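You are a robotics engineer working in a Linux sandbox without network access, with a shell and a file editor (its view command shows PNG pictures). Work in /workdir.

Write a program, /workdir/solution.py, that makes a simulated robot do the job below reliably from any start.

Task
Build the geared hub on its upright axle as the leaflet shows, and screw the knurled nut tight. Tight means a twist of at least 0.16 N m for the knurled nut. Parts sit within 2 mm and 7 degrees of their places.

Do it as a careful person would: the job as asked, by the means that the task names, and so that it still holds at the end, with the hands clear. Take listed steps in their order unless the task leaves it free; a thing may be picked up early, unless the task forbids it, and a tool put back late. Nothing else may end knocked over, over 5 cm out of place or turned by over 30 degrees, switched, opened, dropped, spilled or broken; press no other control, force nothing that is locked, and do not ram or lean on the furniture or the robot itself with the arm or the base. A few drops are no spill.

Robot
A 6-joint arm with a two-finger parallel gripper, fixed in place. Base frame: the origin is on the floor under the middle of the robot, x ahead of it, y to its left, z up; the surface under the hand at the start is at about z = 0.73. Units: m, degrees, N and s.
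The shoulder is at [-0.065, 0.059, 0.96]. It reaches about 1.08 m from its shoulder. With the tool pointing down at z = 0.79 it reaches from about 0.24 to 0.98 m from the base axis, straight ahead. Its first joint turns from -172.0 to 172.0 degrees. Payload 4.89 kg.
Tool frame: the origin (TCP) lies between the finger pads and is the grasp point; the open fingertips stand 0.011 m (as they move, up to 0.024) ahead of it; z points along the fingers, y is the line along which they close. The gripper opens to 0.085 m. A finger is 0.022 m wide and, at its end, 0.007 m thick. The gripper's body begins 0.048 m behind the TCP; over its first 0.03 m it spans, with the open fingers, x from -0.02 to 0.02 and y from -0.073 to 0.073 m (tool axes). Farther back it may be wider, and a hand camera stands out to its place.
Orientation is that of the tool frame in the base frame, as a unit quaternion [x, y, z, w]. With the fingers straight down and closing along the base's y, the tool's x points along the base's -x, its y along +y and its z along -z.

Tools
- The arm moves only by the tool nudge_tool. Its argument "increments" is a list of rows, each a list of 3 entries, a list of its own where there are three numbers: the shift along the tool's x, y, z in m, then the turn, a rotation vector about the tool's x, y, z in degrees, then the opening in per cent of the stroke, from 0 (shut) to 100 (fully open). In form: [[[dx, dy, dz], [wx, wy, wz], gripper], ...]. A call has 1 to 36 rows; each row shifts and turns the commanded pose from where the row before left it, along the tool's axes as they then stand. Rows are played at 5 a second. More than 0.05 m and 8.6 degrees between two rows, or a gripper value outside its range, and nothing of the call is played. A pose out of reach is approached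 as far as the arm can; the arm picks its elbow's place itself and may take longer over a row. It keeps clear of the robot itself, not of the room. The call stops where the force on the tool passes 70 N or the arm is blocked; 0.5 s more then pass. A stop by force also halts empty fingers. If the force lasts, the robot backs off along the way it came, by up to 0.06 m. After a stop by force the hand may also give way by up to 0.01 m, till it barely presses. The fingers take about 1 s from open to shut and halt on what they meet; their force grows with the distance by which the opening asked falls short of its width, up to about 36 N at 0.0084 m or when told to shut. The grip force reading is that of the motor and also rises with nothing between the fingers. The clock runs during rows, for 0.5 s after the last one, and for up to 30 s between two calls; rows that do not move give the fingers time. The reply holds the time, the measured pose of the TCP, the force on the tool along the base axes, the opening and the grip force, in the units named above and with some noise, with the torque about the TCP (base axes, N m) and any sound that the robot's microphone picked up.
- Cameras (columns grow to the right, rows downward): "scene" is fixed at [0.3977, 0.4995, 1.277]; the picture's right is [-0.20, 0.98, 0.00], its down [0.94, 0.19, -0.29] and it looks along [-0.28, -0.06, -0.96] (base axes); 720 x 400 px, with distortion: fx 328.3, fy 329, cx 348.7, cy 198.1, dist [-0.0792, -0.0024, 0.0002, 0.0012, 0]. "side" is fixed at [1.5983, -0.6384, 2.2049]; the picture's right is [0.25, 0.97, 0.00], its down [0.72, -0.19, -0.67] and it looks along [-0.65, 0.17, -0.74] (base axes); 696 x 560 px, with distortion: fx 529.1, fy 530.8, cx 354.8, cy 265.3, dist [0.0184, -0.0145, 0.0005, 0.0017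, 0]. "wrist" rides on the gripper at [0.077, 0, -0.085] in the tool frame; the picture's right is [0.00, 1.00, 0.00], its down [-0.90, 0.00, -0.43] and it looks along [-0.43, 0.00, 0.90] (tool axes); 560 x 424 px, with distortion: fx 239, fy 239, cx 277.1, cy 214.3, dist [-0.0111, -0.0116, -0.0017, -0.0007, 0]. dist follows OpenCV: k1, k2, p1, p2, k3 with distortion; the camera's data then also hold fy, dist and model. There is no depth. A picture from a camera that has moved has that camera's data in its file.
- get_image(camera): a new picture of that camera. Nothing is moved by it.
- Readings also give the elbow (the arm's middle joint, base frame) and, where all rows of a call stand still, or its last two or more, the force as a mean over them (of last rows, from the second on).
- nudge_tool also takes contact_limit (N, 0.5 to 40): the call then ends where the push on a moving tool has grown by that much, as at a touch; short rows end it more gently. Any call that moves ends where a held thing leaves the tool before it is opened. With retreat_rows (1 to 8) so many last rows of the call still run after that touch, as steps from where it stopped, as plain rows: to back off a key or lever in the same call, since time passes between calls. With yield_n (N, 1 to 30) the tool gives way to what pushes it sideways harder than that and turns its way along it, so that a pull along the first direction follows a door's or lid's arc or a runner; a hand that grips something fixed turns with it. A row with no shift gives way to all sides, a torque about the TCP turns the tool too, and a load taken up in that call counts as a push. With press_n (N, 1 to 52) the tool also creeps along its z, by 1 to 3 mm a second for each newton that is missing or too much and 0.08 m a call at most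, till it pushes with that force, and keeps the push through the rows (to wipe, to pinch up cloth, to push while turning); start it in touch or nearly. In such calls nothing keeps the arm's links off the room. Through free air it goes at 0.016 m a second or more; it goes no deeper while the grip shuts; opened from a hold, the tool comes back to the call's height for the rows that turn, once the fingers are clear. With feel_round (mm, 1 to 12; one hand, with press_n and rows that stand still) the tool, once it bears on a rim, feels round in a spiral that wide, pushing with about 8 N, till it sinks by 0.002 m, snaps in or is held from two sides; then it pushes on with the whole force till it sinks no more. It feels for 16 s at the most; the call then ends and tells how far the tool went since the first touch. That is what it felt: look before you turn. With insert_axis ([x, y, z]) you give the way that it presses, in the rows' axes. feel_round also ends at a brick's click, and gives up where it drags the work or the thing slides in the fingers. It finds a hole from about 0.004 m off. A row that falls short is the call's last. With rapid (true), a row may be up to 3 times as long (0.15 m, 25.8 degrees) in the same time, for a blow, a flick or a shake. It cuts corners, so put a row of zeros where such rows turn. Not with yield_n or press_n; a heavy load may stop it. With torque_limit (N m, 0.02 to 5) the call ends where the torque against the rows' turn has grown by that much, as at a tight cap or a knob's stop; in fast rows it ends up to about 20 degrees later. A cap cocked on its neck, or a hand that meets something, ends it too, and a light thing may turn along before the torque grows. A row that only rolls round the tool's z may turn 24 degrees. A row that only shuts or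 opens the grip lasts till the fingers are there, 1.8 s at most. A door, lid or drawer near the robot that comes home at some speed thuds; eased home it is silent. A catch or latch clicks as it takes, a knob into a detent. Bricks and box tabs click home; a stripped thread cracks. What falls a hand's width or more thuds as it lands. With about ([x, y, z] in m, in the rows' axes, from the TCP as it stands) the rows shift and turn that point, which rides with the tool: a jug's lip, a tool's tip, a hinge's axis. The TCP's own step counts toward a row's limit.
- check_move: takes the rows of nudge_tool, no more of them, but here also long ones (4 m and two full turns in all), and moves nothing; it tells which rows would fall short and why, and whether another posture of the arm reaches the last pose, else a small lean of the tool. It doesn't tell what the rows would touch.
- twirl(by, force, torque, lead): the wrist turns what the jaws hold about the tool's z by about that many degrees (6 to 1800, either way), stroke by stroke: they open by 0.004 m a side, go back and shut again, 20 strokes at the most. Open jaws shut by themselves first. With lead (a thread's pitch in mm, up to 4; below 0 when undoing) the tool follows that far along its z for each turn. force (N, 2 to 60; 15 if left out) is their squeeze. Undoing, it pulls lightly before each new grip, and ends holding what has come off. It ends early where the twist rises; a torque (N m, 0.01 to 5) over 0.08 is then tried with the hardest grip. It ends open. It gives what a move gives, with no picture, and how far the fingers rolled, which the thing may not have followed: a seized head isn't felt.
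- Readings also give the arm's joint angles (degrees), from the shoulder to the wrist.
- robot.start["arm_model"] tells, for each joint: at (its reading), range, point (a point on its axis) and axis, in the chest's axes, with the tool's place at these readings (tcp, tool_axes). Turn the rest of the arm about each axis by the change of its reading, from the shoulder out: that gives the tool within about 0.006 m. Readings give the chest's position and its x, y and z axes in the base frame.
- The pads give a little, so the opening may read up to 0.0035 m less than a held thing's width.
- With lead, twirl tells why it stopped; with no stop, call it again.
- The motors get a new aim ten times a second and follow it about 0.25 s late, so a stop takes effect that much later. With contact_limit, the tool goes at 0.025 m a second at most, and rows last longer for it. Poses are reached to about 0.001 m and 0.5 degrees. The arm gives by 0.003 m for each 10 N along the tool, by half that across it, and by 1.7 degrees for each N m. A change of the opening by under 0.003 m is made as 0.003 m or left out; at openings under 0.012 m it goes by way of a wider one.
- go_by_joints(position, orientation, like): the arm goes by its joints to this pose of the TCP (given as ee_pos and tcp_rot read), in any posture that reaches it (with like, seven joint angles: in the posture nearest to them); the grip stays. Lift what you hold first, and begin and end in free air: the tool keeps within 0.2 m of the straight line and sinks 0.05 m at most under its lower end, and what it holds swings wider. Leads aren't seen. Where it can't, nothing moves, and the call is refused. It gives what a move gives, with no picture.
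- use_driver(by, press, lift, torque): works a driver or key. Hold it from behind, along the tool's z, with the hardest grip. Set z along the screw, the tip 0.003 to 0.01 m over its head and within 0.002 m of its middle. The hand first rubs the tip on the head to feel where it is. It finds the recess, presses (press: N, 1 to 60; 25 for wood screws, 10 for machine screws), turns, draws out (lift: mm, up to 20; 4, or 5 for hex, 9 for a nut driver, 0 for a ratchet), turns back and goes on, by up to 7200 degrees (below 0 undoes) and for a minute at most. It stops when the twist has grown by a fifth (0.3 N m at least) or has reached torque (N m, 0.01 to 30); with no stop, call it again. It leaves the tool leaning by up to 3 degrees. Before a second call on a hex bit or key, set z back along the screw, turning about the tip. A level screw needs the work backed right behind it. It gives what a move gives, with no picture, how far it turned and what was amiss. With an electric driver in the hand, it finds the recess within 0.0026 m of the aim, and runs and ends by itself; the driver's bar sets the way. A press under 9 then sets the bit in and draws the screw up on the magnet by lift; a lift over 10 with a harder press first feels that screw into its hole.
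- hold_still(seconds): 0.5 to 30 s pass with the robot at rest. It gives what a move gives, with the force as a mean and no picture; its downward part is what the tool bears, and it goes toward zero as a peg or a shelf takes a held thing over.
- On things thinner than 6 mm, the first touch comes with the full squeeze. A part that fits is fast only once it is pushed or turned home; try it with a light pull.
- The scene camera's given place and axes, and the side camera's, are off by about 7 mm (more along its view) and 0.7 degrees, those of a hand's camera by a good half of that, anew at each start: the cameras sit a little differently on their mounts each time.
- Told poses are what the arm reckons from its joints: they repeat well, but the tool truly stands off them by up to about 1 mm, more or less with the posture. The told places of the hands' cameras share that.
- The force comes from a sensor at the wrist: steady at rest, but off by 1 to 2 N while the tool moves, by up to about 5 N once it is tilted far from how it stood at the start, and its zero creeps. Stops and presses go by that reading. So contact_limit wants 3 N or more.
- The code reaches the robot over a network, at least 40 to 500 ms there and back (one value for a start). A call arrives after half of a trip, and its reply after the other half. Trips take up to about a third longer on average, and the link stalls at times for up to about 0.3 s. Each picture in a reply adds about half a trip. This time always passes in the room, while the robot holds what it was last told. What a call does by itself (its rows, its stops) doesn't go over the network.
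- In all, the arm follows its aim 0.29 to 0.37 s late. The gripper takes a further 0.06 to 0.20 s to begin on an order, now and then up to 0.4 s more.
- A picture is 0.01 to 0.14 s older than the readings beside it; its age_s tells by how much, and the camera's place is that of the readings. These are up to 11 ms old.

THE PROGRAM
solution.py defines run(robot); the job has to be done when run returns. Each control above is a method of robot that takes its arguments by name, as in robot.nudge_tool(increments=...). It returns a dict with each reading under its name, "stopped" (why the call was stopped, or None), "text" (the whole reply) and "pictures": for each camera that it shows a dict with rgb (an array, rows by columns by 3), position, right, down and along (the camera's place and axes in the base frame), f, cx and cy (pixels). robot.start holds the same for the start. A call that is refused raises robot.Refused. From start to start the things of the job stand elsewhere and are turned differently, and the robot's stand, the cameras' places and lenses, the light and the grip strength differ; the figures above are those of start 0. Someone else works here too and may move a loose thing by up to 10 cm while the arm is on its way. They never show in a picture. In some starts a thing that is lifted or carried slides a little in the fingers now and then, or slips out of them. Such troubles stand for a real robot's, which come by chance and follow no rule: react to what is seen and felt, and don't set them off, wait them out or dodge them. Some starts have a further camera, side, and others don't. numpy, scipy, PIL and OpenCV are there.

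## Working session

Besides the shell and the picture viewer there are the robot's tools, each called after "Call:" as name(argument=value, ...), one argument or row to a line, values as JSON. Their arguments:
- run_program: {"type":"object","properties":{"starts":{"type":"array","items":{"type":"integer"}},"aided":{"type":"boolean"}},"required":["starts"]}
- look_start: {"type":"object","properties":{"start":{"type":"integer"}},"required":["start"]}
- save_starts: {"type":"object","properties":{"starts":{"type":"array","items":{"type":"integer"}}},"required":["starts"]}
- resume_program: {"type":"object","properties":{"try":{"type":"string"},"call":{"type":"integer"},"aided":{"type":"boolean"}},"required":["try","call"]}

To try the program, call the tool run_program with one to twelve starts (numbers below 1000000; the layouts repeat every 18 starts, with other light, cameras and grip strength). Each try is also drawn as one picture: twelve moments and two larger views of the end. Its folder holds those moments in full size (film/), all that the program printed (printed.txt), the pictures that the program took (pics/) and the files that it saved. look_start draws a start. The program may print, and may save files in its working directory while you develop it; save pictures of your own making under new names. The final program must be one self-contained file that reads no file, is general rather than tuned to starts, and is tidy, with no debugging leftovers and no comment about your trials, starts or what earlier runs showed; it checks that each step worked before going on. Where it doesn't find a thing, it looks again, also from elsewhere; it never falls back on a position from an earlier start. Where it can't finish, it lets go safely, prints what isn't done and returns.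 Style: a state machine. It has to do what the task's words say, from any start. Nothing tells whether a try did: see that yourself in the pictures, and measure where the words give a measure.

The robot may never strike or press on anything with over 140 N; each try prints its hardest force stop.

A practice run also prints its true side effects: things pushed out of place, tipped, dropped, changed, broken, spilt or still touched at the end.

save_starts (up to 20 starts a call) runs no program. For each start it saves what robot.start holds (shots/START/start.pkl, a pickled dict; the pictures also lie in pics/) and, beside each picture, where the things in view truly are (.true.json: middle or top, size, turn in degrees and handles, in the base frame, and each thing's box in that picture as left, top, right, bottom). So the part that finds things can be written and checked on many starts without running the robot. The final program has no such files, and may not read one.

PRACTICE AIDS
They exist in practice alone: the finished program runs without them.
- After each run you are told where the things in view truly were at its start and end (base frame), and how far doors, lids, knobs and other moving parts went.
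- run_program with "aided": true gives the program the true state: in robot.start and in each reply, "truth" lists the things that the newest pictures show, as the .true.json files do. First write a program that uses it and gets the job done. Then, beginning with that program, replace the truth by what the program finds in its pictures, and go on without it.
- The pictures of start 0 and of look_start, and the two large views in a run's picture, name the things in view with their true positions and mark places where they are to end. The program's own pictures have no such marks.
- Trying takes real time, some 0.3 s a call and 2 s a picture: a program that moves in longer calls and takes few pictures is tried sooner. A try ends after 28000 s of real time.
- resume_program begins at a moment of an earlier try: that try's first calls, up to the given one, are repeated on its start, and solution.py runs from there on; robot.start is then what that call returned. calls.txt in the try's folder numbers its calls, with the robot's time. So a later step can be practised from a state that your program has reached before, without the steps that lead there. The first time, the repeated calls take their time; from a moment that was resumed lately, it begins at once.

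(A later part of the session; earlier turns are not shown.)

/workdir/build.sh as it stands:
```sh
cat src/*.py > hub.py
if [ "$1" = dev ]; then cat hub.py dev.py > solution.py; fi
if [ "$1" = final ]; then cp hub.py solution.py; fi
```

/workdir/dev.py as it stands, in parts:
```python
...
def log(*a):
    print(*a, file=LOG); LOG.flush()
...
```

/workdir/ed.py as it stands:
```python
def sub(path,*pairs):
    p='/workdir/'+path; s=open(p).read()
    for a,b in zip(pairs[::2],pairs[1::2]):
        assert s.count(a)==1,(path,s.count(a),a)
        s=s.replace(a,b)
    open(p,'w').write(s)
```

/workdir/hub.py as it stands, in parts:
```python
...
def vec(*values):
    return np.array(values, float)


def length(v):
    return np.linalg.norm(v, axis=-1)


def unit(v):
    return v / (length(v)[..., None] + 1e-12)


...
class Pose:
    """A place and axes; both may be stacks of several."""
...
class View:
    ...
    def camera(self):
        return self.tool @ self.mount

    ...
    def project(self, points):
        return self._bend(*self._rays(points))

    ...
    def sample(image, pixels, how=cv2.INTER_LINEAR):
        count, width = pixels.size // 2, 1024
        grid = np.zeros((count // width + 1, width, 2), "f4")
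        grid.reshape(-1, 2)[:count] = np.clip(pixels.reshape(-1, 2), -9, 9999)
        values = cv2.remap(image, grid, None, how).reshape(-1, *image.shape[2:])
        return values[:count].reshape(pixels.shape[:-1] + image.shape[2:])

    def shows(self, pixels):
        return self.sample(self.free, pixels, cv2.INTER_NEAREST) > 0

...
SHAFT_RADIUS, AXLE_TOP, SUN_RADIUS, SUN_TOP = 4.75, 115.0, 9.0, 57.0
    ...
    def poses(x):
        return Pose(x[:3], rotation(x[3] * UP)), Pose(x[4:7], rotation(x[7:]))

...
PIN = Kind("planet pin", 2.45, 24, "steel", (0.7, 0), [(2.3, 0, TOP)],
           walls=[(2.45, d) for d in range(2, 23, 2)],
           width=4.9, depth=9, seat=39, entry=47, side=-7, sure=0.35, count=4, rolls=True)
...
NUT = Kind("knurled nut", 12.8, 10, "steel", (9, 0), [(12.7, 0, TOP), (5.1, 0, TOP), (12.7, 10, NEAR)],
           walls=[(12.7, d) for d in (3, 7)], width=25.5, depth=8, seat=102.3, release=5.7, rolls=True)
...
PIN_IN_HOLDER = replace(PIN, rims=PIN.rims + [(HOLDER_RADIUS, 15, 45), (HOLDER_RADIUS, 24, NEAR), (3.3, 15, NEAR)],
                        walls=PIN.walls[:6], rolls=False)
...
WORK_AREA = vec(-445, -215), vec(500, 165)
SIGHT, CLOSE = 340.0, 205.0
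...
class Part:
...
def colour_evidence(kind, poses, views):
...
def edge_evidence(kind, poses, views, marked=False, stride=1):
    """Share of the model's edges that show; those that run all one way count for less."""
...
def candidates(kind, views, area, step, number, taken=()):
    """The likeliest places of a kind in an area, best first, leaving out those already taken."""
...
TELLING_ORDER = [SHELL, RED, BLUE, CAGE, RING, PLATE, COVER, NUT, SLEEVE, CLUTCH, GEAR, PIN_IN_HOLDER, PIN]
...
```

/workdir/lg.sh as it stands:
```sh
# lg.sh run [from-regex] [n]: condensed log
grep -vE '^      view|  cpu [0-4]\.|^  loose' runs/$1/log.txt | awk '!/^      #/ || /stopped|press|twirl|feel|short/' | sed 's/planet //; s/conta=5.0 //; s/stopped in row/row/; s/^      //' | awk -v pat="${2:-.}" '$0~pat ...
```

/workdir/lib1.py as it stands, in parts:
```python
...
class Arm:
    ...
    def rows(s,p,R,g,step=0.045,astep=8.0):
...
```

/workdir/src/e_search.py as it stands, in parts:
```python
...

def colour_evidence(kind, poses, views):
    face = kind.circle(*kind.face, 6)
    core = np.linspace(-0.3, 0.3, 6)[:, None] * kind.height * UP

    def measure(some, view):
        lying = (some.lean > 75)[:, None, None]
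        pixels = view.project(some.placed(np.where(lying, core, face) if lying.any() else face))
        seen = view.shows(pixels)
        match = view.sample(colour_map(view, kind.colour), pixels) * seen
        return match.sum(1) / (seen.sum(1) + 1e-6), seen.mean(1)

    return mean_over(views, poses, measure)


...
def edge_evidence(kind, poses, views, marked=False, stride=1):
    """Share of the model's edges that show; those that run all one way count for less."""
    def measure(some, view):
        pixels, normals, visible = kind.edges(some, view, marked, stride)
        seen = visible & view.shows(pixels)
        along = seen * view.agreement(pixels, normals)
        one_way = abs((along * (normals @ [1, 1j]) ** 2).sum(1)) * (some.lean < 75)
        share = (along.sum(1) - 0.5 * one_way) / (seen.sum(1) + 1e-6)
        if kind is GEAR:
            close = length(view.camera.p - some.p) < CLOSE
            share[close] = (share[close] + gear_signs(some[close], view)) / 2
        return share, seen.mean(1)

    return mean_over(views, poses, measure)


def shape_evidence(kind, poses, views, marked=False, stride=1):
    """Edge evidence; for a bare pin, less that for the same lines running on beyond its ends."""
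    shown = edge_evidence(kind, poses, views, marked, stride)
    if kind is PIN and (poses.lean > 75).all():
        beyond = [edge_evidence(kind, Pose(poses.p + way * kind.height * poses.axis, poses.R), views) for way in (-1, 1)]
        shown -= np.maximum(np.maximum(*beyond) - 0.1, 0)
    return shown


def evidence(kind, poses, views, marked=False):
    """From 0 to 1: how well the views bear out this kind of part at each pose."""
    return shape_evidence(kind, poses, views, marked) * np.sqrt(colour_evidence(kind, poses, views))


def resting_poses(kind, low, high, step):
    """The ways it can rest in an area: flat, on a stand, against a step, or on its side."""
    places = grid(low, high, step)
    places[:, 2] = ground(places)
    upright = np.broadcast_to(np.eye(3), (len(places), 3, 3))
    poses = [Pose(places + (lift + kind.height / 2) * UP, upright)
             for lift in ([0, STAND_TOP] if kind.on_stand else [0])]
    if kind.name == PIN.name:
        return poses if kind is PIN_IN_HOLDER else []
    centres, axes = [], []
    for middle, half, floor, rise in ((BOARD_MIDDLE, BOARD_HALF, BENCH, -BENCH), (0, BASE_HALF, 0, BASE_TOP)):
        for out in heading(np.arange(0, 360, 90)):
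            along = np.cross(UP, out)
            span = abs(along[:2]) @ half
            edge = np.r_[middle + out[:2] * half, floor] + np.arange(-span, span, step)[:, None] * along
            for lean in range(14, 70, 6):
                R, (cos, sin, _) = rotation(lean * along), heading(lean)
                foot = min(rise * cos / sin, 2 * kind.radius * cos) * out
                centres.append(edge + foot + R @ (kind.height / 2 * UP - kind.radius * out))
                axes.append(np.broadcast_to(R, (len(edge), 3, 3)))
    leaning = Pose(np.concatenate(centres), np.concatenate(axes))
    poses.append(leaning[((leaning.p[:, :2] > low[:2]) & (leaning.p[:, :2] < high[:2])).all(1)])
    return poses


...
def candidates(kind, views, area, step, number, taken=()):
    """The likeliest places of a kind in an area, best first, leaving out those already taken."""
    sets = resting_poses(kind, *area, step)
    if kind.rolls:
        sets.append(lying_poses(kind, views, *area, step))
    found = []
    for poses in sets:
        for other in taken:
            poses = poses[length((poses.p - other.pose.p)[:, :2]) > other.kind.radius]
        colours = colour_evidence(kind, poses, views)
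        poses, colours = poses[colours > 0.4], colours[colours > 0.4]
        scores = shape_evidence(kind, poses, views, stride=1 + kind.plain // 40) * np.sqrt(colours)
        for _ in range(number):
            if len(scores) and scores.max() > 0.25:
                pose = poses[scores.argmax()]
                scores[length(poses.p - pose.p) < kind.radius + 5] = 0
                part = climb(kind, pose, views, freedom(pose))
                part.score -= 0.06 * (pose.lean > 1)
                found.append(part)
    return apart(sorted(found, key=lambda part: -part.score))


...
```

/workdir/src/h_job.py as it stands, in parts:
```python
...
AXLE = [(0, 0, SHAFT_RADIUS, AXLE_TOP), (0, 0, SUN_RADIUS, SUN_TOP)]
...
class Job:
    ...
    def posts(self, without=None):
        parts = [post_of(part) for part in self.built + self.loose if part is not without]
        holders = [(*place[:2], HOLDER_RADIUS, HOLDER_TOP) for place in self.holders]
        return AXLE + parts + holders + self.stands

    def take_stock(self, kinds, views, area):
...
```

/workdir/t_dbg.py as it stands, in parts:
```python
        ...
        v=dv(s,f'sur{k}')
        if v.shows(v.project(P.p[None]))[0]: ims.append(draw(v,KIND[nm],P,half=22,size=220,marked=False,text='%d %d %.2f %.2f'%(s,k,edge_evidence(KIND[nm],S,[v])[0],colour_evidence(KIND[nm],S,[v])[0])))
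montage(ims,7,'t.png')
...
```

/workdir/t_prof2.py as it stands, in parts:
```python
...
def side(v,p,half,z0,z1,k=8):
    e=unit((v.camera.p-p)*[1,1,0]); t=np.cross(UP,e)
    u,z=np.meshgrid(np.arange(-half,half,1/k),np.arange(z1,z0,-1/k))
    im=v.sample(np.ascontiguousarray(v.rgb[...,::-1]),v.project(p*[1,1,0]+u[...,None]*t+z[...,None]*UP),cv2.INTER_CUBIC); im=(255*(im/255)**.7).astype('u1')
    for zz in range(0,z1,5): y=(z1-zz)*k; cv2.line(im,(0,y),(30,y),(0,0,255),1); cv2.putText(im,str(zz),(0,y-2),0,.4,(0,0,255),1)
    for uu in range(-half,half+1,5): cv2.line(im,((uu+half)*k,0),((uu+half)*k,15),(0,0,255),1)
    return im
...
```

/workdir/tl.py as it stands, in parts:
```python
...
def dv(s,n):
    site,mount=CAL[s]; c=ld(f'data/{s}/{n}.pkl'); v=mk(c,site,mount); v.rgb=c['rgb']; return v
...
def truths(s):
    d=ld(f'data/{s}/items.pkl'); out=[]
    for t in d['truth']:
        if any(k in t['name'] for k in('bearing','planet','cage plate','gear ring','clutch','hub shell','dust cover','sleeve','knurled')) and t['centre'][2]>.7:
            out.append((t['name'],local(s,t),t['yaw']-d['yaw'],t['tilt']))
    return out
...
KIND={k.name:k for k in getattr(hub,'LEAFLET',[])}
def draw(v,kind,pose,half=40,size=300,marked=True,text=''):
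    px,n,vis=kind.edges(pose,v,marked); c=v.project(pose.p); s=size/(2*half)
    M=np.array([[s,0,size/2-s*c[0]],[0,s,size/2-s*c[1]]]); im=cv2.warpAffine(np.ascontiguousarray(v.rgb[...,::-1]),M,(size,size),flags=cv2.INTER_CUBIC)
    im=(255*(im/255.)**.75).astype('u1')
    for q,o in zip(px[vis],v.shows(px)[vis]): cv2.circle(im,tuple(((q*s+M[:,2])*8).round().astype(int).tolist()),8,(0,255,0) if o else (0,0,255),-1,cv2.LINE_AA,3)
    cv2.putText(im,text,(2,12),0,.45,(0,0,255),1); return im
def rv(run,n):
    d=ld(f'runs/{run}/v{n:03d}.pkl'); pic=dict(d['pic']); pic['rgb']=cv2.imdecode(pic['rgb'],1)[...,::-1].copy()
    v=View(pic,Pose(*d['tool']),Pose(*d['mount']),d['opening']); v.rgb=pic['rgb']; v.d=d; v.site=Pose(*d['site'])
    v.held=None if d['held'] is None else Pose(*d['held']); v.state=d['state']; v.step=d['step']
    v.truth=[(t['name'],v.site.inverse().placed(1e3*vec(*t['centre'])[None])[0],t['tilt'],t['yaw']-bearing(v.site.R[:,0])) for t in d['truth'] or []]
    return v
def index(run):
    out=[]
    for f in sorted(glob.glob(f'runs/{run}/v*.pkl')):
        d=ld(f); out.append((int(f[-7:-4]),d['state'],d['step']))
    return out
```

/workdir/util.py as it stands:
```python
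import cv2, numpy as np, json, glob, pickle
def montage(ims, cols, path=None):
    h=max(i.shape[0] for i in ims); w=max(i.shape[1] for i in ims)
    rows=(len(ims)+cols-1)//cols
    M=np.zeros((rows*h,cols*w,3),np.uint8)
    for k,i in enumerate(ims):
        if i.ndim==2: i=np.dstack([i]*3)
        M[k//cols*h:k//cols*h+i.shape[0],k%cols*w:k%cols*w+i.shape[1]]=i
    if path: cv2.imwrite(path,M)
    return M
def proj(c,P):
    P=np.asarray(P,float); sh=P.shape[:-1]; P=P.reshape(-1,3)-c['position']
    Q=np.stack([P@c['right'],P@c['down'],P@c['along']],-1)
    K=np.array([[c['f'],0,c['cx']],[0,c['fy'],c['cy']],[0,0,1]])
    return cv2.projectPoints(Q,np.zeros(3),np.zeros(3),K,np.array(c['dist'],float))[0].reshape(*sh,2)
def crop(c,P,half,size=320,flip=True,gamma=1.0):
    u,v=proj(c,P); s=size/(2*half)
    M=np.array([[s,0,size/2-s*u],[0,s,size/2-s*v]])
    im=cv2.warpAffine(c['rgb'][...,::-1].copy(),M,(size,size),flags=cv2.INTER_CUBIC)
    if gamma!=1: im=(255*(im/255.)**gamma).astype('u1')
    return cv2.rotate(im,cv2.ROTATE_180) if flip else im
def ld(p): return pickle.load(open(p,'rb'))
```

View /workdir/runs/028_start0/film.png

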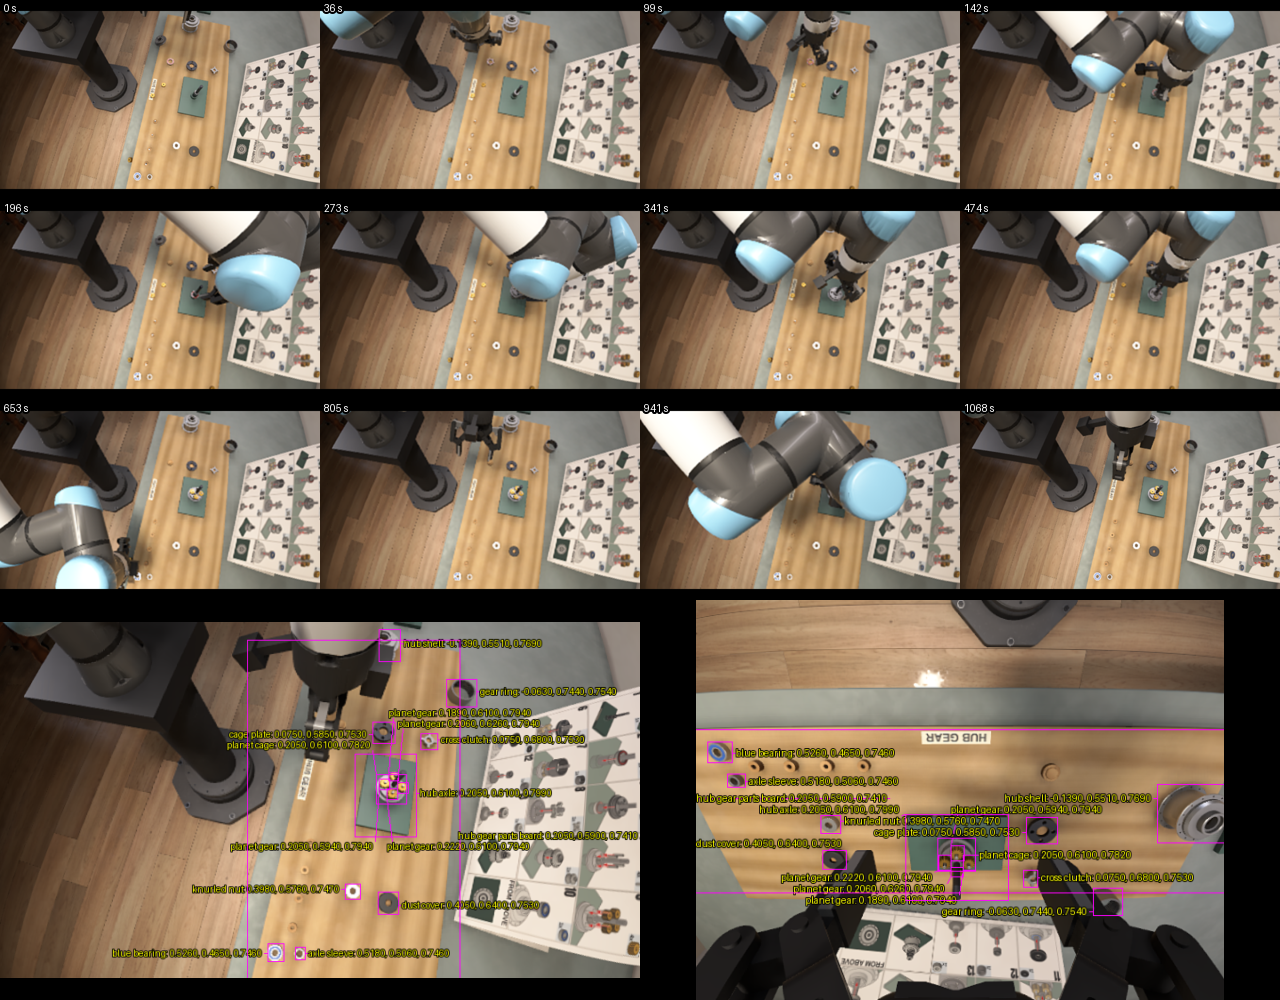

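```bash
cd /workdir && for r in 028_start7 028_start13 028_start0 028_start2; do ls -l --time-style=full-iso runs/$r/v001.pkl runs/$r/log.txt runs/$r/film.png | awk '{print $7, $9}'; done; sed -n 338,347p runs/028_start7/log.txt | cut -c1-220; grep -n -A12 "^LOCATE step 17 knurled nut call 700" runs/028_start2/log.txt | cut -c1-160; grep "loose knurled" runs/028_start2/log.txt | head -4; cat tl.py; cat t_ref.py
```

```text
00:00:00.000000000 runs/028_start7/film.png
14:54:09.095330229 runs/028_start7/log.txt
14:36:40.253902979 runs/028_start7/v001.pkl
00:00:00.000000000 runs/028_start13/film.png
15:12:07.308385936 runs/028_start13/log.txt
14:36:39.242505536 runs/028_start13/v001.pkl
00:00:00.000000000 runs/028_start0/film.png
14:55:17.244695363 runs/028_start0/log.txt
14:36:40.192235765 runs/028_start0/v001.pkl
00:00:00.000000000 runs/028_start2/film.png
15:03:30.506976381 runs/028_start2/log.txt
14:36:40.312808781 runs/028_start2/v001.pkl
      #242 t378 r2 conta=5.0 [125.06, -131.09, 41.8] [-270.0, -0.2] w17.1 F [-0.2, -0.5, 0.1] Mz 0.01 
      #243 t379 r2 conta=5.0 [125.16, -131.29, 39.0] [-270.0, -0.2] w17.1 F [-0.5, -0.1, 0.2] Mz 0.02 
      #244 t381 r2 [125.16, -131.39, 38.9] [-270.0, -0.2] w4.9 F [-0.6, 0.2, 0.1] Mz 0.02 
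      #245 t382 r3 [125.46, -131.09, 63.9] [-270.0, -0.0] w4.9 F [-0.3, -0.0, -1.0] Mz -0.01 
  held [-6.93, 0.0, 27.0] level tilt -0.2
  cpu 0.1
CARRY step 3 planet pin call 245
      #246 t386 r15 [27.12, -7.07, 164.1] [-184.5, -0.5] w0.0 F [-0.4, -0.4, -0.2] Mz 0.0 stopped in row 14: the held thing left the tool; the commanded pose is now the measured one
  cpu 0.0
AFTER_DROP step 3 planet pin call 246
996:LOCATE step 17 knurled nut call 700
997-      #701 t983 r9 [143.0, -180.72, 60.74] [49.9, -0.3] w85.3 F [1.3, 0.2, 0.2] Mz 0.0 
998-      #702 t984 r1 [142.8, -180.52, 60.74] [49.9, -0.3] w85.3 F [0.9, 0.4, 0.2] Mz 0.0 
999-      view 122
1000-      #704 t987 r12 [143.1, -180.42, 60.74] [-229.9, 0.0] w85.3 F [0.8, 0.4, 0.6] Mz -0.01 
1001-      #705 t988 r1 [143.2, -180.42, 60.84] [-230.0, 0.0] w85.3 F [0.9, 0.3, 0.7] Mz -0.01 
1002-      view 123
1003-  cpu 0.4
1004-SEARCH_NEARBY step 17 knurled nut call 706
1005-      #707 t992 r12 [118.79, -144.03, 125.44] [50.1, -24.9] w85.3 F [1.1, -0.1, 0.0] Mz -0.07 
1006-      #708 t993 r1 [118.78, -143.93, 125.34] [50.1, -24.9] w85.3 F [1.0, -0.1, 0.1] Mz -0.06 
1007-      view 124
1008-      #710 t995 r4 [120.32, -214.53, 126.04] [50.2, -24.7] w85.3 F [1.9, -0.5, 0.2] Mz -0.11 
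  loose knurled nut [143.06, -180.59, 0.75] lean 90.0 spin -0.5 score 0.58
  loose knurled nut [27.65, -164.32, 12.75] lean 90.0 spin 4.3 score 0.44
  loose knurled nut [-5.17, -216.37, 0.75] lean 90.0 spin -4.8 score 0.42
  loose knurled nut [138.94, -214.89, 0.75] lean 90.0 spin 1.3 score 0.39
# test helpers
from hub import *
import hub, pickle, glob, os, time, sys
from util import montage, ld
np.set_printoptions(precision=2,suppress=True,linewidth=220)
def toolpose(c,mode='mix'):
    R=Rotation.from_quat(c['tcp_rot']).as_matrix(); p=np.array(c['ee_pos'])*1e3
    u,_,vt=np.linalg.svd(np.column_stack([c['right'],c['down'],c['along']])); C=u@vt
    if mode=='ee': return Pose(p,R)
    if mode=='mix': return Pose(p,C@CAMERA.R.T)
    return Pose(np.array(c['position'])*1e3,C)@CAMERA.inverse()
def mk(c,site=None,mount=CAMERA,mode='cam'):
    t=toolpose(c,mode); return View(c,t if site is None else site.inverse()@t,mount,c['w']*1e3)
CAL=pickle.load(open('cal.pkl','rb')) if os.path.exists('cal.pkl') else {}
def dv(s,n):
    site,mount=CAL[s]; c=ld(f'data/{s}/{n}.pkl'); v=mk(c,site,mount); v.rgb=c['rgb']; return v
def local(s,t):
    d=ld(f'data/{s}/items.pkl'); return rotation(-d['yaw']*UP)@(np.array(t['centre'])-d['O'])*1e3-742*UP
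def rectify(v,pose,half,size=300,z=0,gamma=.7):
    g=np.linspace(-half,half,size); x,y=np.meshgrid(g,-g)
    px=v.project(pose.placed(np.stack([x,y,0*x+z],-1).reshape(-1,3))).reshape(size,size,2)
    im=v.sample(np.ascontiguousarray(v.rgb[...,::-1]),px,cv2.INTER_CUBIC); return (255*(im/255.)**gamma).astype('u1')
def truths(s):
    d=ld(f'data/{s}/items.pkl'); out=[]
    for t in d['truth']:
        if any(k in t['name'] for k in('bearing','planet','cage plate','gear ring','clutch','hub shell','dust cover','sleeve','knurled')) and t['centre'][2]>.7:
            out.append((t['name'],local(s,t),t['yaw']-d['yaw'],t['tilt']))
    return out
def allviews(s,pre='hles'):
    return {os.path.basename(f)[:-4]:dv(s,os.path.basename(f)[:-4]) for f in sorted(glob.glob(f'data/{s}/[{pre}]*.pkl'))}
KIND={k.name:k for k in getattr(hub,'LEAFLET',[])}
def draw(v,kind,pose,half=40,size=300,marked=True,text=''):
    px,n,vis=kind.edges(pose,v,marked); c=v.project(pose.p); s=size/(2*half)
    M=np.array([[s,0,size/2-s*c[0]],[0,s,size/2-s*c[1]]]); im=cv2.warpAffine(np.ascontiguousarray(v.rgb[...,::-1]),M,(size,size),flags=cv2.INTER_CUBIC)
    im=(255*(im/255.)**.75).astype('u1')
    for q,o in zip(px[vis],v.shows(px)[vis]): cv2.circle(im,tuple(((q*s+M[:,2])*8).round().astype(int).tolist()),8,(0,255,0) if o else (0,0,255),-1,cv2.LINE_AA,3)
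    cv2.putText(im,text,(2,12),0,.45,(0,0,255),1); return im
def rv(run,n):
    d=ld(f'runs/{run}/v{n:03d}.pkl'); pic=dict(d['pic']); pic['rgb']=cv2.imdecode(pic['rgb'],1)[...,::-1].copy()
    v=View(pic,Pose(*d['tool']),Pose(*d['mount']),d['opening']); v.rgb=pic['rgb']; v.d=d; v.site=Pose(*d['site'])
    v.held=None if d['held'] is None else Pose(*d['held']); v.state=d['state']; v.step=d['step']
    v.truth=[(t['name'],v.site.inverse().placed(1e3*vec(*t['centre'])[None])[0],t['tilt'],t['yaw']-bearing(v.site.R[:,0])) for t in d['truth'] or []]
    return v
def index(run):
    out=[]
    for f in sorted(glob.glob(f'runs/{run}/v*.pkl')):
        d=ld(f); out.append((int(f[-7:-4]),d['state'],d['step']))
    return out
from tl import *
from multiprocessing import Pool
cv2.setNumThreads(1)
def one(kind,V,p,tilt,tag):
    c=candidates(kind,V,(p-12,p+16),1.0,2)
    if not c: return tag,kind.name,None
    f=fitted(c[0],V); free=refine(kind,with_spin(kind,c[0].pose,V),V,(2,2,2,12,3))[0]
    return tag,kind.name,dict(score=c[0].score,err=f.pose.p-p,lean0=c[0].pose.lean,lean=f.pose.lean,tilt=tilt,free=free.lean)
def job(s):
    out=[]
    if isinstance(s,int):
        d=ld(f'data/{s}/items.pkl')
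        for k,t in enumerate(d['items']):
            kind=KIND[t['name']]; kind=PIN_IN_HOLDER if kind is PIN else kind
            out.append(one(kind,[dv(s,f'{n}{k:02d}') for n in('hi','ex','lo') if os.path.exists(f'data/{s}/{n}{k:02d}.pkl')],local(s,t),t['tilt'],(s,k)))
    else:
        for n,_,st in [i for i in index(s) if i[1]=='LOCATE'][::2]:
            v=rv(s,n); aim=v.tool.p+55*v.tool.axis; kind=STEPS[st][0]
            T=[t for t in v.truth if t[0]==kind.name]
            if not T: continue
            t=min(T,key=lambda t:length(t[1]-aim))
            if length(t[1]-aim)<50: out.append(one(PIN_IN_HOLDER if kind is PIN else kind,[v,rv(s,n+1)],t[1],t[2],(s,n)))
    return out
if __name__=='__main__':
    R=sum(Pool(2).map(job,list(range(18))+['021_start7','021_start8','021_start2','021_start16']),[])
    for nm in KIND:
        A=[r for r in R if r[1]==nm]
        for r in A:
            if r[2] is None: print('MISSED',r)
            elif r[2]['tilt']%180 or length(r[2]['err'])>2 or r[2]['lean']>2: print('   ',r[:2],{k:np.round(v,2).tolist() for k,v in r[2].items()})
        F=[r[2] for r in A if r[2] and not r[2]['tilt']%180]
        if F: print(nm,len(F),*[(k,np.percentile([f[k] for f in F],[0,10,50,90,100]).round(2).tolist()) for k in('score','free')])
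```

```bash
cd /workdir && export OMP_NUM_THREADS=1 OPENBLAS_NUM_THREADS=1 && cat > t_n.py <<'E'
from tl import *
run='028_start2'
S=[n for n,st,_ in index(run) if st=='SURVEY'][:12]
V=[rv(run,n) for n in S]
T=[t for v in V for t in v.truth if 'nut' in t[0]][0]; print(T)
for c in candidates(NUT,V,WORK_AREA,2.0,5): print(c.pose.p,c.pose.lean,c.score)
c=candidates(NUT,V,(T[1]-14,T[1]+14),1.0,3); 
for x in c: print('near',x.pose.p,x.pose.lean,x.score)
ims=[]
fp=candidates(NUT,V,(vec(130,-195),vec(156,-166)),1.0,1)[0]
for part in (c[0],fp):
  for v in V:
    px=v.project(part.pose.p[None])
    if v.shows(px)[0] and length(v.camera.p-part.pose.p)<SIGHT: ims.append(draw(v,NUT,part.pose,25,250,text='%.2f %.2f'%(edge_evidence(NUT,Pose(part.pose.p[None],part.pose.R[None]),[v])[0],colour_evidence(NUT,Pose(part.pose.p[None],part.pose.R[None]),[v])[0])))
cv2.imwrite('t.png',montage(ims,5))
E
python t_n.py; cat util.py
```

```text
('knurled nut', array([ 327.04, -181.27,   -0.79]), 47, np.float64(42.030729046150434))
[ 143.06 -180.59    0.75] 89.99999999999999 0.5808204561099004
[ 377.74 -180.71    0.75] 89.99999999999999 0.5771604989564596
[ 215.67 -180.41    0.75] 89.99999999999999 0.5617513312578115
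[ 117.06 -180.59    0.75] 89.99999999999999 0.554226299508658
[ 288.79 -180.42    0.75] 89.99999999999999 0.5410325997688801
[ 280.65 -153.36    5.  ] 0.0 0.5044757966075497
[ 0.02  0.18 18.  ] 0.0 0.45358758813211947
[ 327.03 -180.65    0.55] 48.1490410458146 0.4521395989149482
[198.86  32.47   5.  ] 0.0 0.42203808882305477
[-130.48   70.47    5.  ] 0.0 0.3673592068586269
[-298.52   70.04    5.  ] 0.0 0.33093215436444895
near [ 327.14 -180.7     0.31] 48.20495870494296 0.4525894529484525
near [ 314.42 -192.99    0.75] 90.0 0.2891969100253547
import cv2, numpy as np, json, glob, pickle
def montage(ims, cols, path=None):
    h=max(i.shape[0] for i in ims); w=max(i.shape[1] for i in ims)
    rows=(len(ims)+cols-1)//cols
    M=np.zeros((rows*h,cols*w,3),np.uint8)
    for k,i in enumerate(ims):
        if i.ndim==2: i=np.dstack([i]*3)
        M[k//cols*h:k//cols*h+i.shape[0],k%cols*w:k%cols*w+i.shape[1]]=i
    if path: cv2.imwrite(path,M)
    return M
def proj(c,P):
    P=np.asarray(P,float); sh=P.shape[:-1]; P=P.reshape(-1,3)-c['position']
    Q=np.stack([P@c['right'],P@c['down'],P@c['along']],-1)
    K=np.array([[c['f'],0,c['cx']],[0,c['fy'],c['cy']],[0,0,1]])
    return cv2.projectPoints(Q,np.zeros(3),np.zeros(3),K,np.array(c['dist'],float))[0].reshape(*sh,2)
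def crop(c,P,half,size=320,flip=True,gamma=1.0):
    u,v=proj(c,P); s=size/(2*half)
    M=np.array([[s,0,size/2-s*u],[0,s,size/2-s*v]])
    im=cv2.warpAffine(c['rgb'][...,::-1].copy(),M,(size,size),flags=cv2.INTER_CUBIC)
    if gamma!=1: im=(255*(im/255.)**gamma).astype('u1')
    return cv2.rotate(im,cv2.ROTATE_180) if flip else im
def ld(p): return pickle.load(open(p,'rb'))
```

View /workdir/t.png

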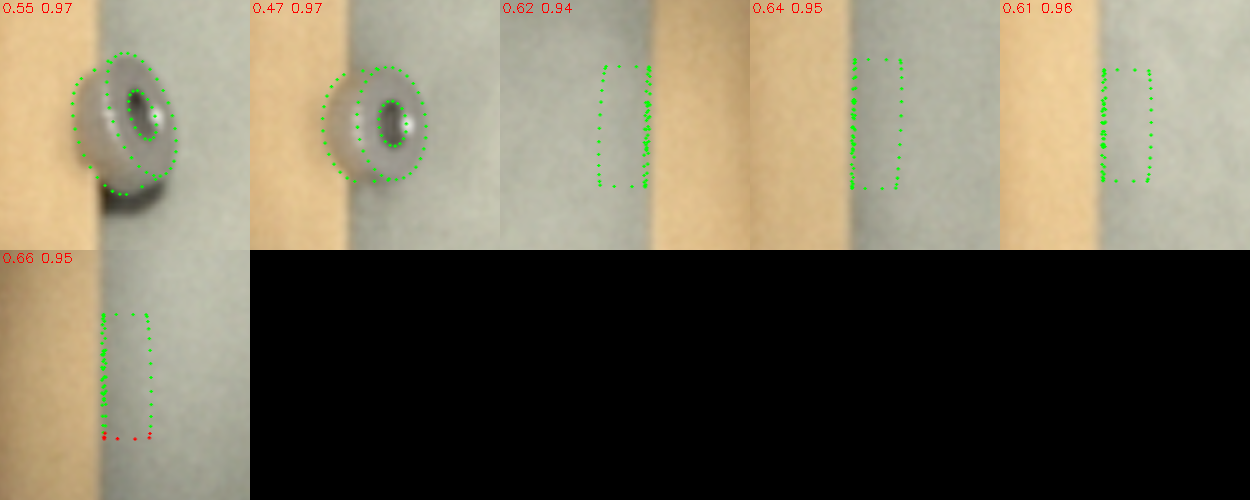

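```bash
cd /workdir && cat > t_sl.py <<'E'
import re,sys,glob,numpy as np
for f in sorted(sum([glob.glob(f'runs/{a}*/log.txt') for a in sys.argv[1:]],[])):
    name=None; rows=[]
    for l in open(f):
        m=re.match(r'([A-Z_]+) step (\d+) (.*) call (\d+)',l)
        if m: name=(m[3],int(m[4]))
        m=re.match(r'  slide \[(.*?)\] at \[(.*?)\] TRUE \[(.*?)\] tilt (\S+)',l)
        if m: rows.append((name,eval(m[1]),np.subtract(eval(m[3]),eval(m[2])),float(m[4])))
    if not rows: continue
    med=np.median([r[2] for r in rows],0)
    print(f,len(rows),'median',med.round(1))
    for r in rows:
        if np.linalg.norm(r[2]-med)>1.6 or r[3]%180>1 or (abs(r[1][0])>1.5): print('   ',r[0],r[1],(r[2]-med).round(1),r[3])
E
python t_sl.py 028; sh lg.sh 028_start13 'LOCATE step 0 ' 200 150 | grep -E "^(PRESS|SET_DOWN|SEARCH|BACK|AFTER)|over|twirl" | cut -c1-170
```

```text
runs/028_start0/log.txt 10 median [-0.9 -0.  -0.1]
runs/028_start13/log.txt 18 median [-0.7 -0.5  0.3]
runs/028_start2/log.txt 17 median [ 1.  -0.3 -0.6]
runs/028_start7/log.txt 5 median [ 0.9 -0.1  0.4]
PRESS step 0 red bearing call 86
  over red bearing [0.06, -0.34, 29.27] lean 4.1 spin -0.1 score 0.73 off [0.06, -0.34, -0.23] TRUE [-0.2, -0.1, 29.1] tilt 0 yaw -0
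  over cage [0.14, -0.06, 39.41] lean 0.9 spin 0.1 score 0.85 off [0.14, -0.06, -0.59] TRUE [-0.9, -0.8, 40.1] tilt 0 yaw -0
  over pin [0.61, -16.72, 50.9] lean 4.3 spin 0.0 score 0.48 off [0.43, -0.66, -0.1] TRUE [-0.2, -17.0, 51.1] tilt 0 yaw 1
  over pin [16.27, 0.56, 50.86] lean 0.5 spin -0.0 score 0.34 off [0.13, 0.58, -0.14] TRUE [15.3, -0.1, 51.1] tilt 0 yaw 90
  over pin [-0.21, 16.23, 51.58] lean 3.0 spin 0.0 score 0.55 off [-0.31, 0.29, 0.58] TRUE [-0.2, 15.5, 51.1] tilt 0 yaw 180
  over pin [-16.78, 0.4, 51.7] lean 5.7 spin 0.1 score 0.49 off [-0.92, 0.5, 0.7] TRUE [-16.5, -0.7, 51.1] tilt 0 yaw -90
  over gear [0.01, -16.51, 52.02] lean 1.3 spin 0.8 score 0.46 off [-0.16, -0.45, 0.02] TRUE [-0.2, -17.0, 52.1] tilt 0 yaw -33
  over gear [16.22, 0.57, 52.19] lean 1.2 spin 0.6 score 0.38 off [0.08, 0.6, 0.19] TRUE [15.3, -0.1, 52.1] tilt 0 yaw 191
  over gear [0.3, 15.82, 52.45] lean 0.3 spin -0.4 score 0.37 off [0.2, -0.12, 0.45] TRUE [-0.2, 15.5, 52.1] tilt 0 yaw 101
  over gear [-15.84, -0.61, 52.17] lean 2.3 spin 0.1 score 0.42 off [0.03, -0.51, 0.17] TRUE [-16.5, -0.7, 52.1] tilt 0 yaw 34
  over cage plate [0.3, 0.36, 60.54] lean 1.3 spin 4.1 score 0.74 off [0.3, 0.36, 0.04] TRUE [-0.2, -0.1, 60.1] tilt 0 yaw 1
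  over gear ring [-0.45, -0.43, 50.69] lean 1.9 spin 2.7 score 0.49 off [-0.45, -0.43, 1.69] TRUE [-1.6, -0.1, 49.1] tilt 0 yaw -30
  over cross clutch [0.02, -0.05, 67.67] lean 0.4 spin 0.0 score 0.69 off [0.02, -0.05, 0.17] TRUE [-0.2, -0.1, 67.1] tilt 0 yaw -0
  over hub shell [-0.0, -0.0, 57.23] lean 0.6 spin -11.9 score 0.75 off [-0.0, -0.0, 0.03] TRUE [-0.9, -0.8, 57.1] tilt 0 yaw -51
PRESS step 14 blue bearing call 604
  over blue bearing [-0.1, -0.37, 84.06] lean 3.2 spin -0.1 score 0.80 off [-0.1, -0.37, 0.56] TRUE [-0.9, -0.8, 84.1] tilt 0 yaw 41
LOCATE step 15 dust cover call 643
  located dust cover [200.03, 29.77, 10.85] lean 0.0 spin 0.0 score 0.83 TRUE [199.2, 29.3, 11.1] tilt 0 yaw -0
GRASP step 15 dust cover call 649
CARRY step 15 dust cover call 659
INSERT step 15 dust cover call 662
VERIFY step 15 dust cover call 682
  over dust cover [-0.28, 0.06, 90.0] lean 1.9 spin -0.1 score 0.89 off [-0.28, 0.06, -0.3] TRUE [-0.9, -0.8, 91.1] tilt 0 yaw -0
```

```bash
cd /workdir && cat t_s.py; ls data/2 | head -80 | tr '\n' ' '; ls runs | tr '\n' ' '; grep -h "  over" runs/028*/log.txt | awk '{n=$2; if($3 !~ /^\[/) n=n" "$3; if ($4 !~ /^\[/ && $3 !~ /^\[/) n=n" "$4; print}' | sed -E 's/  over (planet )?([a-z ]+) \[.*lean ([0-9.]+) .*score ([0-9.]+) off \[[^,]*, [^,]*, ([^]]*)\].*/\2|\3|\4|\5/' | sort | awk -F'|' '{a[$1]=a[$1]" "$4"("$3")"} END{for(k in a) print k":"a[k]}'
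```

```text
from tl import *
class R: Refused=KeyError
run=sys.argv[1]; r=R(); r.start=ld('shots/0/start.pkl'); job=Job(r)
V=[rv(run,n) for n,st,step in index(run) if st=='SURVEY'][:12]
for k in TELLING_ORDER:
    t0=time.time(); 
    if k is PIN: job.loose=job.loose[:-4]
    n=len(job.loose); job.take_stock([k],V,WORK_AREA); print('%.1fs'%(time.time()-t0),k.name,[(p.pose.p.round().tolist(),round(p.pose.lean),round(float(p.score),2)) for p in job.loose[n:]])
cal0.pkl cal1.pkl cal2.pkl cal3.pkl cal4.pkl calls.txt ex02.pkl film film.png first0.pkl first1.pkl hi00.pkl hi01.pkl hi02.pkl hi03.pkl hi04.pkl hi05.pkl hi06.pkl hi07.pkl hi08.pkl hi09.pkl hi10.pkl hi11.pkl items.pkl lo00.pkl lo01.pkl lo02.pkl lo03.pkl lo04.pkl lo05.pkl lo06.pkl lo07.pkl lo08.pkl lo09.pkl lo10.pkl lo11.pkl pics printed.txt solution.py sur0.pkl sur1.pkl sur2.pkl sur3.pkl sur4.pkl sur5.pkl sur6.pkl sur7.pkl 002_start8 003_start0 004_start0 005_start0 007_start7 008_start7 009_start7 010_start7 011_start7 012_start7 013_start7 014_start7 015_start0 015_start2 015_start8 015_start9 016_start1 016_start10 016_start11 016_start3 016_start4 016_start5 016_start6 017_start12 017_start13 017_start14 017_start15 017_start16 017_start17 017_start7 018_start13 018_start7 019_start7 020_start7 021_start0 021_start13 021_start16 021_start2 021_start7 021_start8 022_start0 023_start0 024_start0 025_start0 026_start0 027_start7 028_start0 028_start13 028_start2 028_start7 knurled nut: 0.01(0.76)
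hub shell: -0.66(0.73) 0.03(0.75)
red bearing: -0.1(0.74) -0.03(0.75) -0.63(0.75) -0.23(0.73)
gear: 0.45(0.37) 0.18(0.41) 0.19(0.38) -0.03(0.43) -0.13(0.46) 0.02(0.46) -0.47(0.47) -0.15(0.39) 0.42(0.40) 0.17(0.42) -0.76(0.49) -0.86(0.44)
cage plate: -0.63(0.72) 0.04(0.74)
dust cover: -0.16(0.85) -0.3(0.89)
cross clutch: 0.17(0.69) -0.62(0.67)
pin: -0.14(0.34) -0.73(0.47) -0.41(0.52) -0.74(0.40) -2.94(0.09) 0.52(0.56) 0.58(0.55) -1.16(0.45) -0.42(0.54) -1.14(0.47) 0.0(0.48) 0.09(0.55) -0.22(0.49) 0.69(0.50) -0.1(0.48) 0.7(0.49)
gear ring: 1.69(0.49) 0.33(0.50)
blue bearing: 0.12(0.80) 0.56(0.80)
cage: -0.77(0.85) -0.59(0.85) -0.42(0.85) -0.74(0.84)
axle sleeve: 0.02(0.75) -0.4(0.68)
```

```bash
cd /workdir && export OMP_NUM_THREADS=1 OPENBLAS_NUM_THREADS=1 && cat > t_sur.py <<'E'
# survey benchmark: score of the true place against the best false one, others taken away
from tl import *
from multiprocessing import Pool
cv2.setNumThreads(1)
def load(s):
    if isinstance(s,int):
        V=[dv(s,os.path.basename(f)[:-4]) for f in sorted(glob.glob(f'data/{s}/sur*.pkl'))]; T=truths(s); T=[(n,p,t) for n,p,y,t in T]
    else:
        V=[rv(s,n) for n,st,_ in index(s) if st=='SURVEY'][:12]; T=[]
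        for v in V:
            for n,p,t,y in v.truth:
                if n in KIND and not any(m==n and length(p-q)<6 for m,q,_ in T): T.append((n,p,t))
    return V,T
def job(s):
    V,T=load(s); out=[]; taken=[]
    for kind in TELLING_ORDER:
        t0=time.time(); C=candidates(kind,V,WORK_AREA,2.0,kind.count+2,taken); dt=time.time()-t0
        mine=[(p,t) for n,p,t in T if n==kind.name]
        good=[max([c.score for c in C if length(c.pose.p-p)<7],default=0) for p,t in mine] if kind is not PIN else []
        bad=[c for c in C if not any(length(c.pose.p-p)<7 for p,t in mine)]
        out.append((s,kind.name+('*' if kind is PIN else ''),good,[t for p,t in mine],bad[0].score if bad else 0,(bad[0].pose.p.round().tolist(),round(bad[0].pose.lean)) if bad else None,dt))
        if kind is not PIN: taken+=[Part(kind,Pose(p)) for p,t in mine]
    return out
if __name__=='__main__':
    S=[int(a) if a.isdigit() else a for a in sys.argv[1:]]
    R=sum(Pool(2).map(job,S,1),[])
    for nm in dict.fromkeys(r[1] for r in R):
        A=[r for r in R if r[1]==nm]; G=sum([r[2] for r in A],[]) or [0]
        print('%-14s'%nm,'true',np.percentile(G,[0,10,50,100]).round(2),'false',np.percentile([r[4] for r in A],[50,90,100]).round(2),'t %.1f'%np.mean([r[6] for r in A]))
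        for r in A:
            if (r[2] and min(r[2])<max(r[4]+.1,.36)) or (not r[2] and r[4]>.3): print('      ',r[0],np.round(r[2],2),r[3],'%.2f'%r[4],r[5])
E
sh build.sh; time python t_sur.py 028_start7 028_start13 028_start0 028_start2 021_start8 021_start16 1 3 4 5 6 9 10 11 12 15 17
```

```text
hub shell      true [0.71 0.74 0.79 0.82] false [0.   0.12 0.32] t 0.5
red bearing    true [0.78 0.79 0.89 0.92] false [0. 0. 0.] t 0.5
blue bearing   true [0.   0.27 0.9  0.96] false [0. 0. 0.] t 0.3
       10 [0] [41] 0.00 None
       17 [0] [50] 0.00 None
planet cage    true [0.61 0.64 0.86 0.91] false [0.39 0.47 0.47] t 0.4
gear ring      true [0.56 0.59 0.79 0.88] false [0.   0.   0.32] t 0.5
cage plate     true [0.86 0.87 0.89 0.9 ] false [0.   0.15 0.49] t 0.7
dust cover     true [0.82 0.83 0.85 0.87] false [0.42 0.5  0.54] t 0.9
knurled nut    true [0.45 0.74 0.89 0.91] false [0.58 0.69 0.71] t 5.8
       028_start2 [0.45] [47] 0.58 ([143.0, -181.0, 1.0], 90)
axle sleeve    true [0.79 0.81 0.85 0.89] false [0.62 0.71 0.71] t 5.0
cross clutch   true [0.66 0.67 0.68 0.72] false [0.4  0.44 0.49] t 0.7
planet gear    true [0.   0.59 0.72 0.81] false [0.45 0.56 0.62] t 1.2
       021_start8 [0.64 0.43 0.68 0.62] [0, 90, 0, 0] 0.37 ([-34.0, -159.0, 8.0], 90)
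       5 [0.6  0.65 0.72 0.77] [0, 0, 0, 0] 0.53 ([297.0, 170.0, -4.0], 90)
       9 [0.8  0.79 0.5  0.73] [0, 0, 90, 0] 0.47 ([-402.0, 52.0, -4.0], 90)
       10 [0.   0.55 0.63 0.7 ] [0, 0, 0, 0] 0.33 ([42.0, -158.0, 8.0], 90)
       12 [0.78 0.79 0.43 0.66] [0, 0, 90, 0] 0.34 ([41.0, -159.0, 8.0], 90)
       17 [0.61 0.51 0.81 0.81] [0, 0, 0, 0] 0.62 ([-404.0, 42.0, -4.0], 90)
planet pin     true [0.44 0.52 0.56 0.65] false [0. 0. 0.] t 0.6
planet pin*    true [0. 0. 0. 0.] false [0.71 0.8  0.81] t 15.9
       028_start7 [] [0, 0, 0, 0] 0.53 ([43.0, -157.0, 2.0], 90)
       028_start13 [] [0, 0, 0, 0] 0.79 ([-409.0, -4.0, -10.0], 90)
       028_start0 [] [0, 0, 0, 0] 0.68 ([183.0, 165.0, -10.0], 90)
       028_start2 [] [0, 0, 0, 0] 0.56 ([-316.0, 69.0, 2.0], 90)
       021_start8 [] [0, 0, 0, 0] 0.62 ([-125.0, 167.0, -10.0], 90)
       021_start16 [] [0, 0, 0, 0] 0.80 ([-412.0, 5.0, -10.0], 90)
       1 [] [0, 0, 0, 0] 0.71 ([-271.0, -129.0, 2.0], 90)
       3 [] [0, 0, 0, 0] 0.68 ([-377.0, 2.0, 2.0], 90)
       4 [] [0, 0, 0, 0] 0.67 ([-342.0, 5.0, 2.0], 90)
       5 [] [0, 0, 0, 0] 0.67 ([-218.0, -214.0, -10.0], 90)
       6 [] [0, 0, 0, 0] 0.81 ([-412.0, 80.0, -10.0], 90)
       9 [] [0, 0, 0, 0] 0.75 ([-403.0, 72.0, -10.0], 90)
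       10 [] [0, 0, 0, 0] 0.77 ([-431.0, 24.0, -10.0], 90)
       11 [] [0, 0, 0, 0] 0.78 ([234.0, 160.0, -10.0], 90)
       12 [] [0, 0, 0, 0] 0.74 ([-276.0, -133.0, 2.0], 90)
       15 [] [0, 0, 0, 0] 0.70 ([-192.0, -200.0, -10.0], 90)
       17 [] [0, 0, 0, 0] 0.77 ([-410.0, 54.0, -10.0], 90)
real	4m57.861s
user	9m17.512s
sys	0m2.247s
```

```bash
cd /workdir && export OMP_NUM_THREADS=1 OPENBLAS_NUM_THREADS=1 && cat > e1.py <<'E'
from ed import sub
sub('src/e_search.py',
'''    """Share of the model's edges that show; those that run all one way count for less."""''',
'''    """Share of the model's edges that show; less where they run one way or lie on one side."""''',
'''        one_way = abs((along * (normals @ [1, 1j]) ** 2).sum(1)) * (some.lean < 75)
        share = (along.sum(1) - 0.5 * one_way) / (seen.sum(1) + 1e-6)
''',
'''        count, lying = seen.sum(1) + 1e-6, some.lean > 75
        outward = (normals @ [1, 1j]) * np.sign(((pixels - view.project(some.p)[:, None]) * normals).sum(2))
        one_way = abs((along * outward ** 2).sum(1))
        one_side = abs(((along - seen * (along.sum(1) / count)[:, None]) * outward).sum(1))
        share = (along.sum(1) - np.where(lying | (kind is PIN), one_side, 0.5 * one_way)) / count
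''',
'''def shape_evidence(kind, poses, views, marked=False, stride=1):
    """Edge evidence; for a bare pin, less that for the same lines running on beyond its ends."""
    shown = edge_evidence(kind, poses, views, marked, stride)
    if kind is PIN and (poses.lean > 75).all():
        beyond = [edge_evidence(kind, Pose(poses.p + way * kind.height * poses.axis, poses.R), views) for way in (-1, 1)]
        shown -= np.maximum(np.maximum(*beyond) - 0.1, 0)
    return shown


''','',
'return shape_evidence(kind, poses, views, marked) *','return edge_evidence(kind, poses, views, marked) *',
'scores = shape_evidence(','scores = edge_evidence(',
'''def colour_evidence(kind, poses, views):
''','''def pin_contrast(poses, view):
    """How clearly a bare pin differs from what lies along both its sides and past both its ends."""
    sight = unit(view.camera.p - poses.p)
    across = unit(np.cross(poses.axis, sight))
    along = np.cross(sight, across)
    half = PIN.height / 2 * abs((poses.axis * along).sum(1)) + PIN.radius * abs((poses.axis * sight).sum(1))
    core = poses.p[:, None] + np.linspace(-0.7, 0.7, 4)[:, None] * (half[:, None] * along)[:, None]
    ends = [poses.p + way * (half[:, None] + 2.5) * along for way in (-1, 1)]
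    sides = [core + way * 5 * across[:, None] for way in (-1, 1)]
    inside = view.sample(view.colour, view.project(core))
    around = view.sample(view.colour, view.project(np.concatenate(sides + [np.stack(ends, 1)], 1)))
    steps = length(around - inside[:, [0, 1, 2, 3, 0, 1, 2, 3, 0, 3]])
    return np.clip(np.minimum(steps.min(1), 0.3) / 0.3, 0, 1)


def colour_evidence(kind, poses, views):
''',
'''        return match.sum(1) / (seen.sum(1) + 1e-6), seen.mean(1)
''','''        share = match.sum(1) / (seen.sum(1) + 1e-6)
        return share * pin_contrast(some, view) if kind is PIN else share, seen.mean(1)
''',
'''    if kind.name == PIN.name:
        return poses if kind is PIN_IN_HOLDER else []
''','''    if kind.name == PIN.name:
        return poses
''',
'''        for other in taken:
''','''        poses = poses[length(poses.p[:, :2]) > SUN_RADIUS + 3]
        for other in taken:
''')
sub('src/h_job.py',
'''        return AXLE + parts + holders + self.stands
''','''        fixed = [post for post in holders + self.stands if without is None or length(without.pose.p[:2] - post[:2]) > 5]
        return AXLE + parts + fixed
''')
E
python e1.py && sh build.sh && cat > t_p.py <<'E'
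from tl import *
run='028_start7'; I=index(run); print([(n,s[:4]) for n,s,k in I if k==5][:40])
P=vec(44.1,-34.8,25)
S=[n for n,s,k in I if s=='SURVEY' and k==5][:12]; N=[n for n,s,k in I if s=='SEARCH_NEARBY' and k==3]
for nm,L in (('survey',S),('near',N)):
    V=[rv(run,n) for n in L]; t0=time.time()
    print(nm,[(c.pose.p.round().tolist(),round(c.pose.lean),round(float(c.score),2)) for c in candidates(PIN,V,WORK_AREA if nm=='survey' else (vec(-130,-160),vec(170,140)),2.0,3)],time.time()-t0)
ims=[]
for v in [rv(run,n) for n in S+N]:
    if v.shows(v.project(P[None]))[0] and length(v.camera.p-P)<SIGHT:
        q=Pose(P[None],np.eye(3)[None]); ims.append(draw(v,PIN,Pose(P),25,250,text='%.2f %.2f %.2f'%(edge_evidence(PIN,q,[v])[0],colour_evidence(PIN,q,[v])[0],pin_contrast(q,v)[0])))
cv2.imwrite('t.png',montage(ims,5))
E
python t_p.py
```

```text
[(66, 'LOCA'), (67, 'LOCA'), (68, 'SURV'), (69, 'SURV'), (70, 'SURV'), (71, 'SURV'), (72, 'SURV'), (73, 'SURV'), (74, 'SURV'), (75, 'SURV'), (76, 'SURV'), (77, 'SURV'), (78, 'SURV'), (79, 'SURV'), (80, 'LOCA'), (81, 'LOCA'), (82, 'SEAR'), (83, 'SEAR'), (84, 'SEAR'), (85, 'SEAR'), (86, 'LOCA'), (87, 'LOCA'), (88, 'SURV'), (89, 'SURV'), (90, 'SURV'), (91, 'SURV'), (92, 'SURV'), (93, 'SURV'), (94, 'SURV'), (95, 'SURV'), (96, 'SURV'), (97, 'SURV'), (98, 'SURV'), (99, 'SURV'), (100, 'LOCA'), (101, 'LOCA'), (102, 'SURV'), (103, 'SURV'), (104, 'SURV'), (105, 'SURV')]
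survey [([-357.0, -42.0, 2.0], 90, 0.48), ([43.0, -34.0, 25.0], 0, 0.46), ([22.0, -174.0, -10.0], 90, 0.44), ([39.0, -175.0, -10.0], 90, 0.39)] 3.7263619899749756
near [([43.0, -35.0, 25.0], 0, 0.5), ([166.0, -39.0, 2.0], 90, 0.31), ([170.0, -30.0, 2.0], 90, 0.28), ([-126.0, 82.0, 2.0], 90, 0.26)] 0.7617828845977783
```

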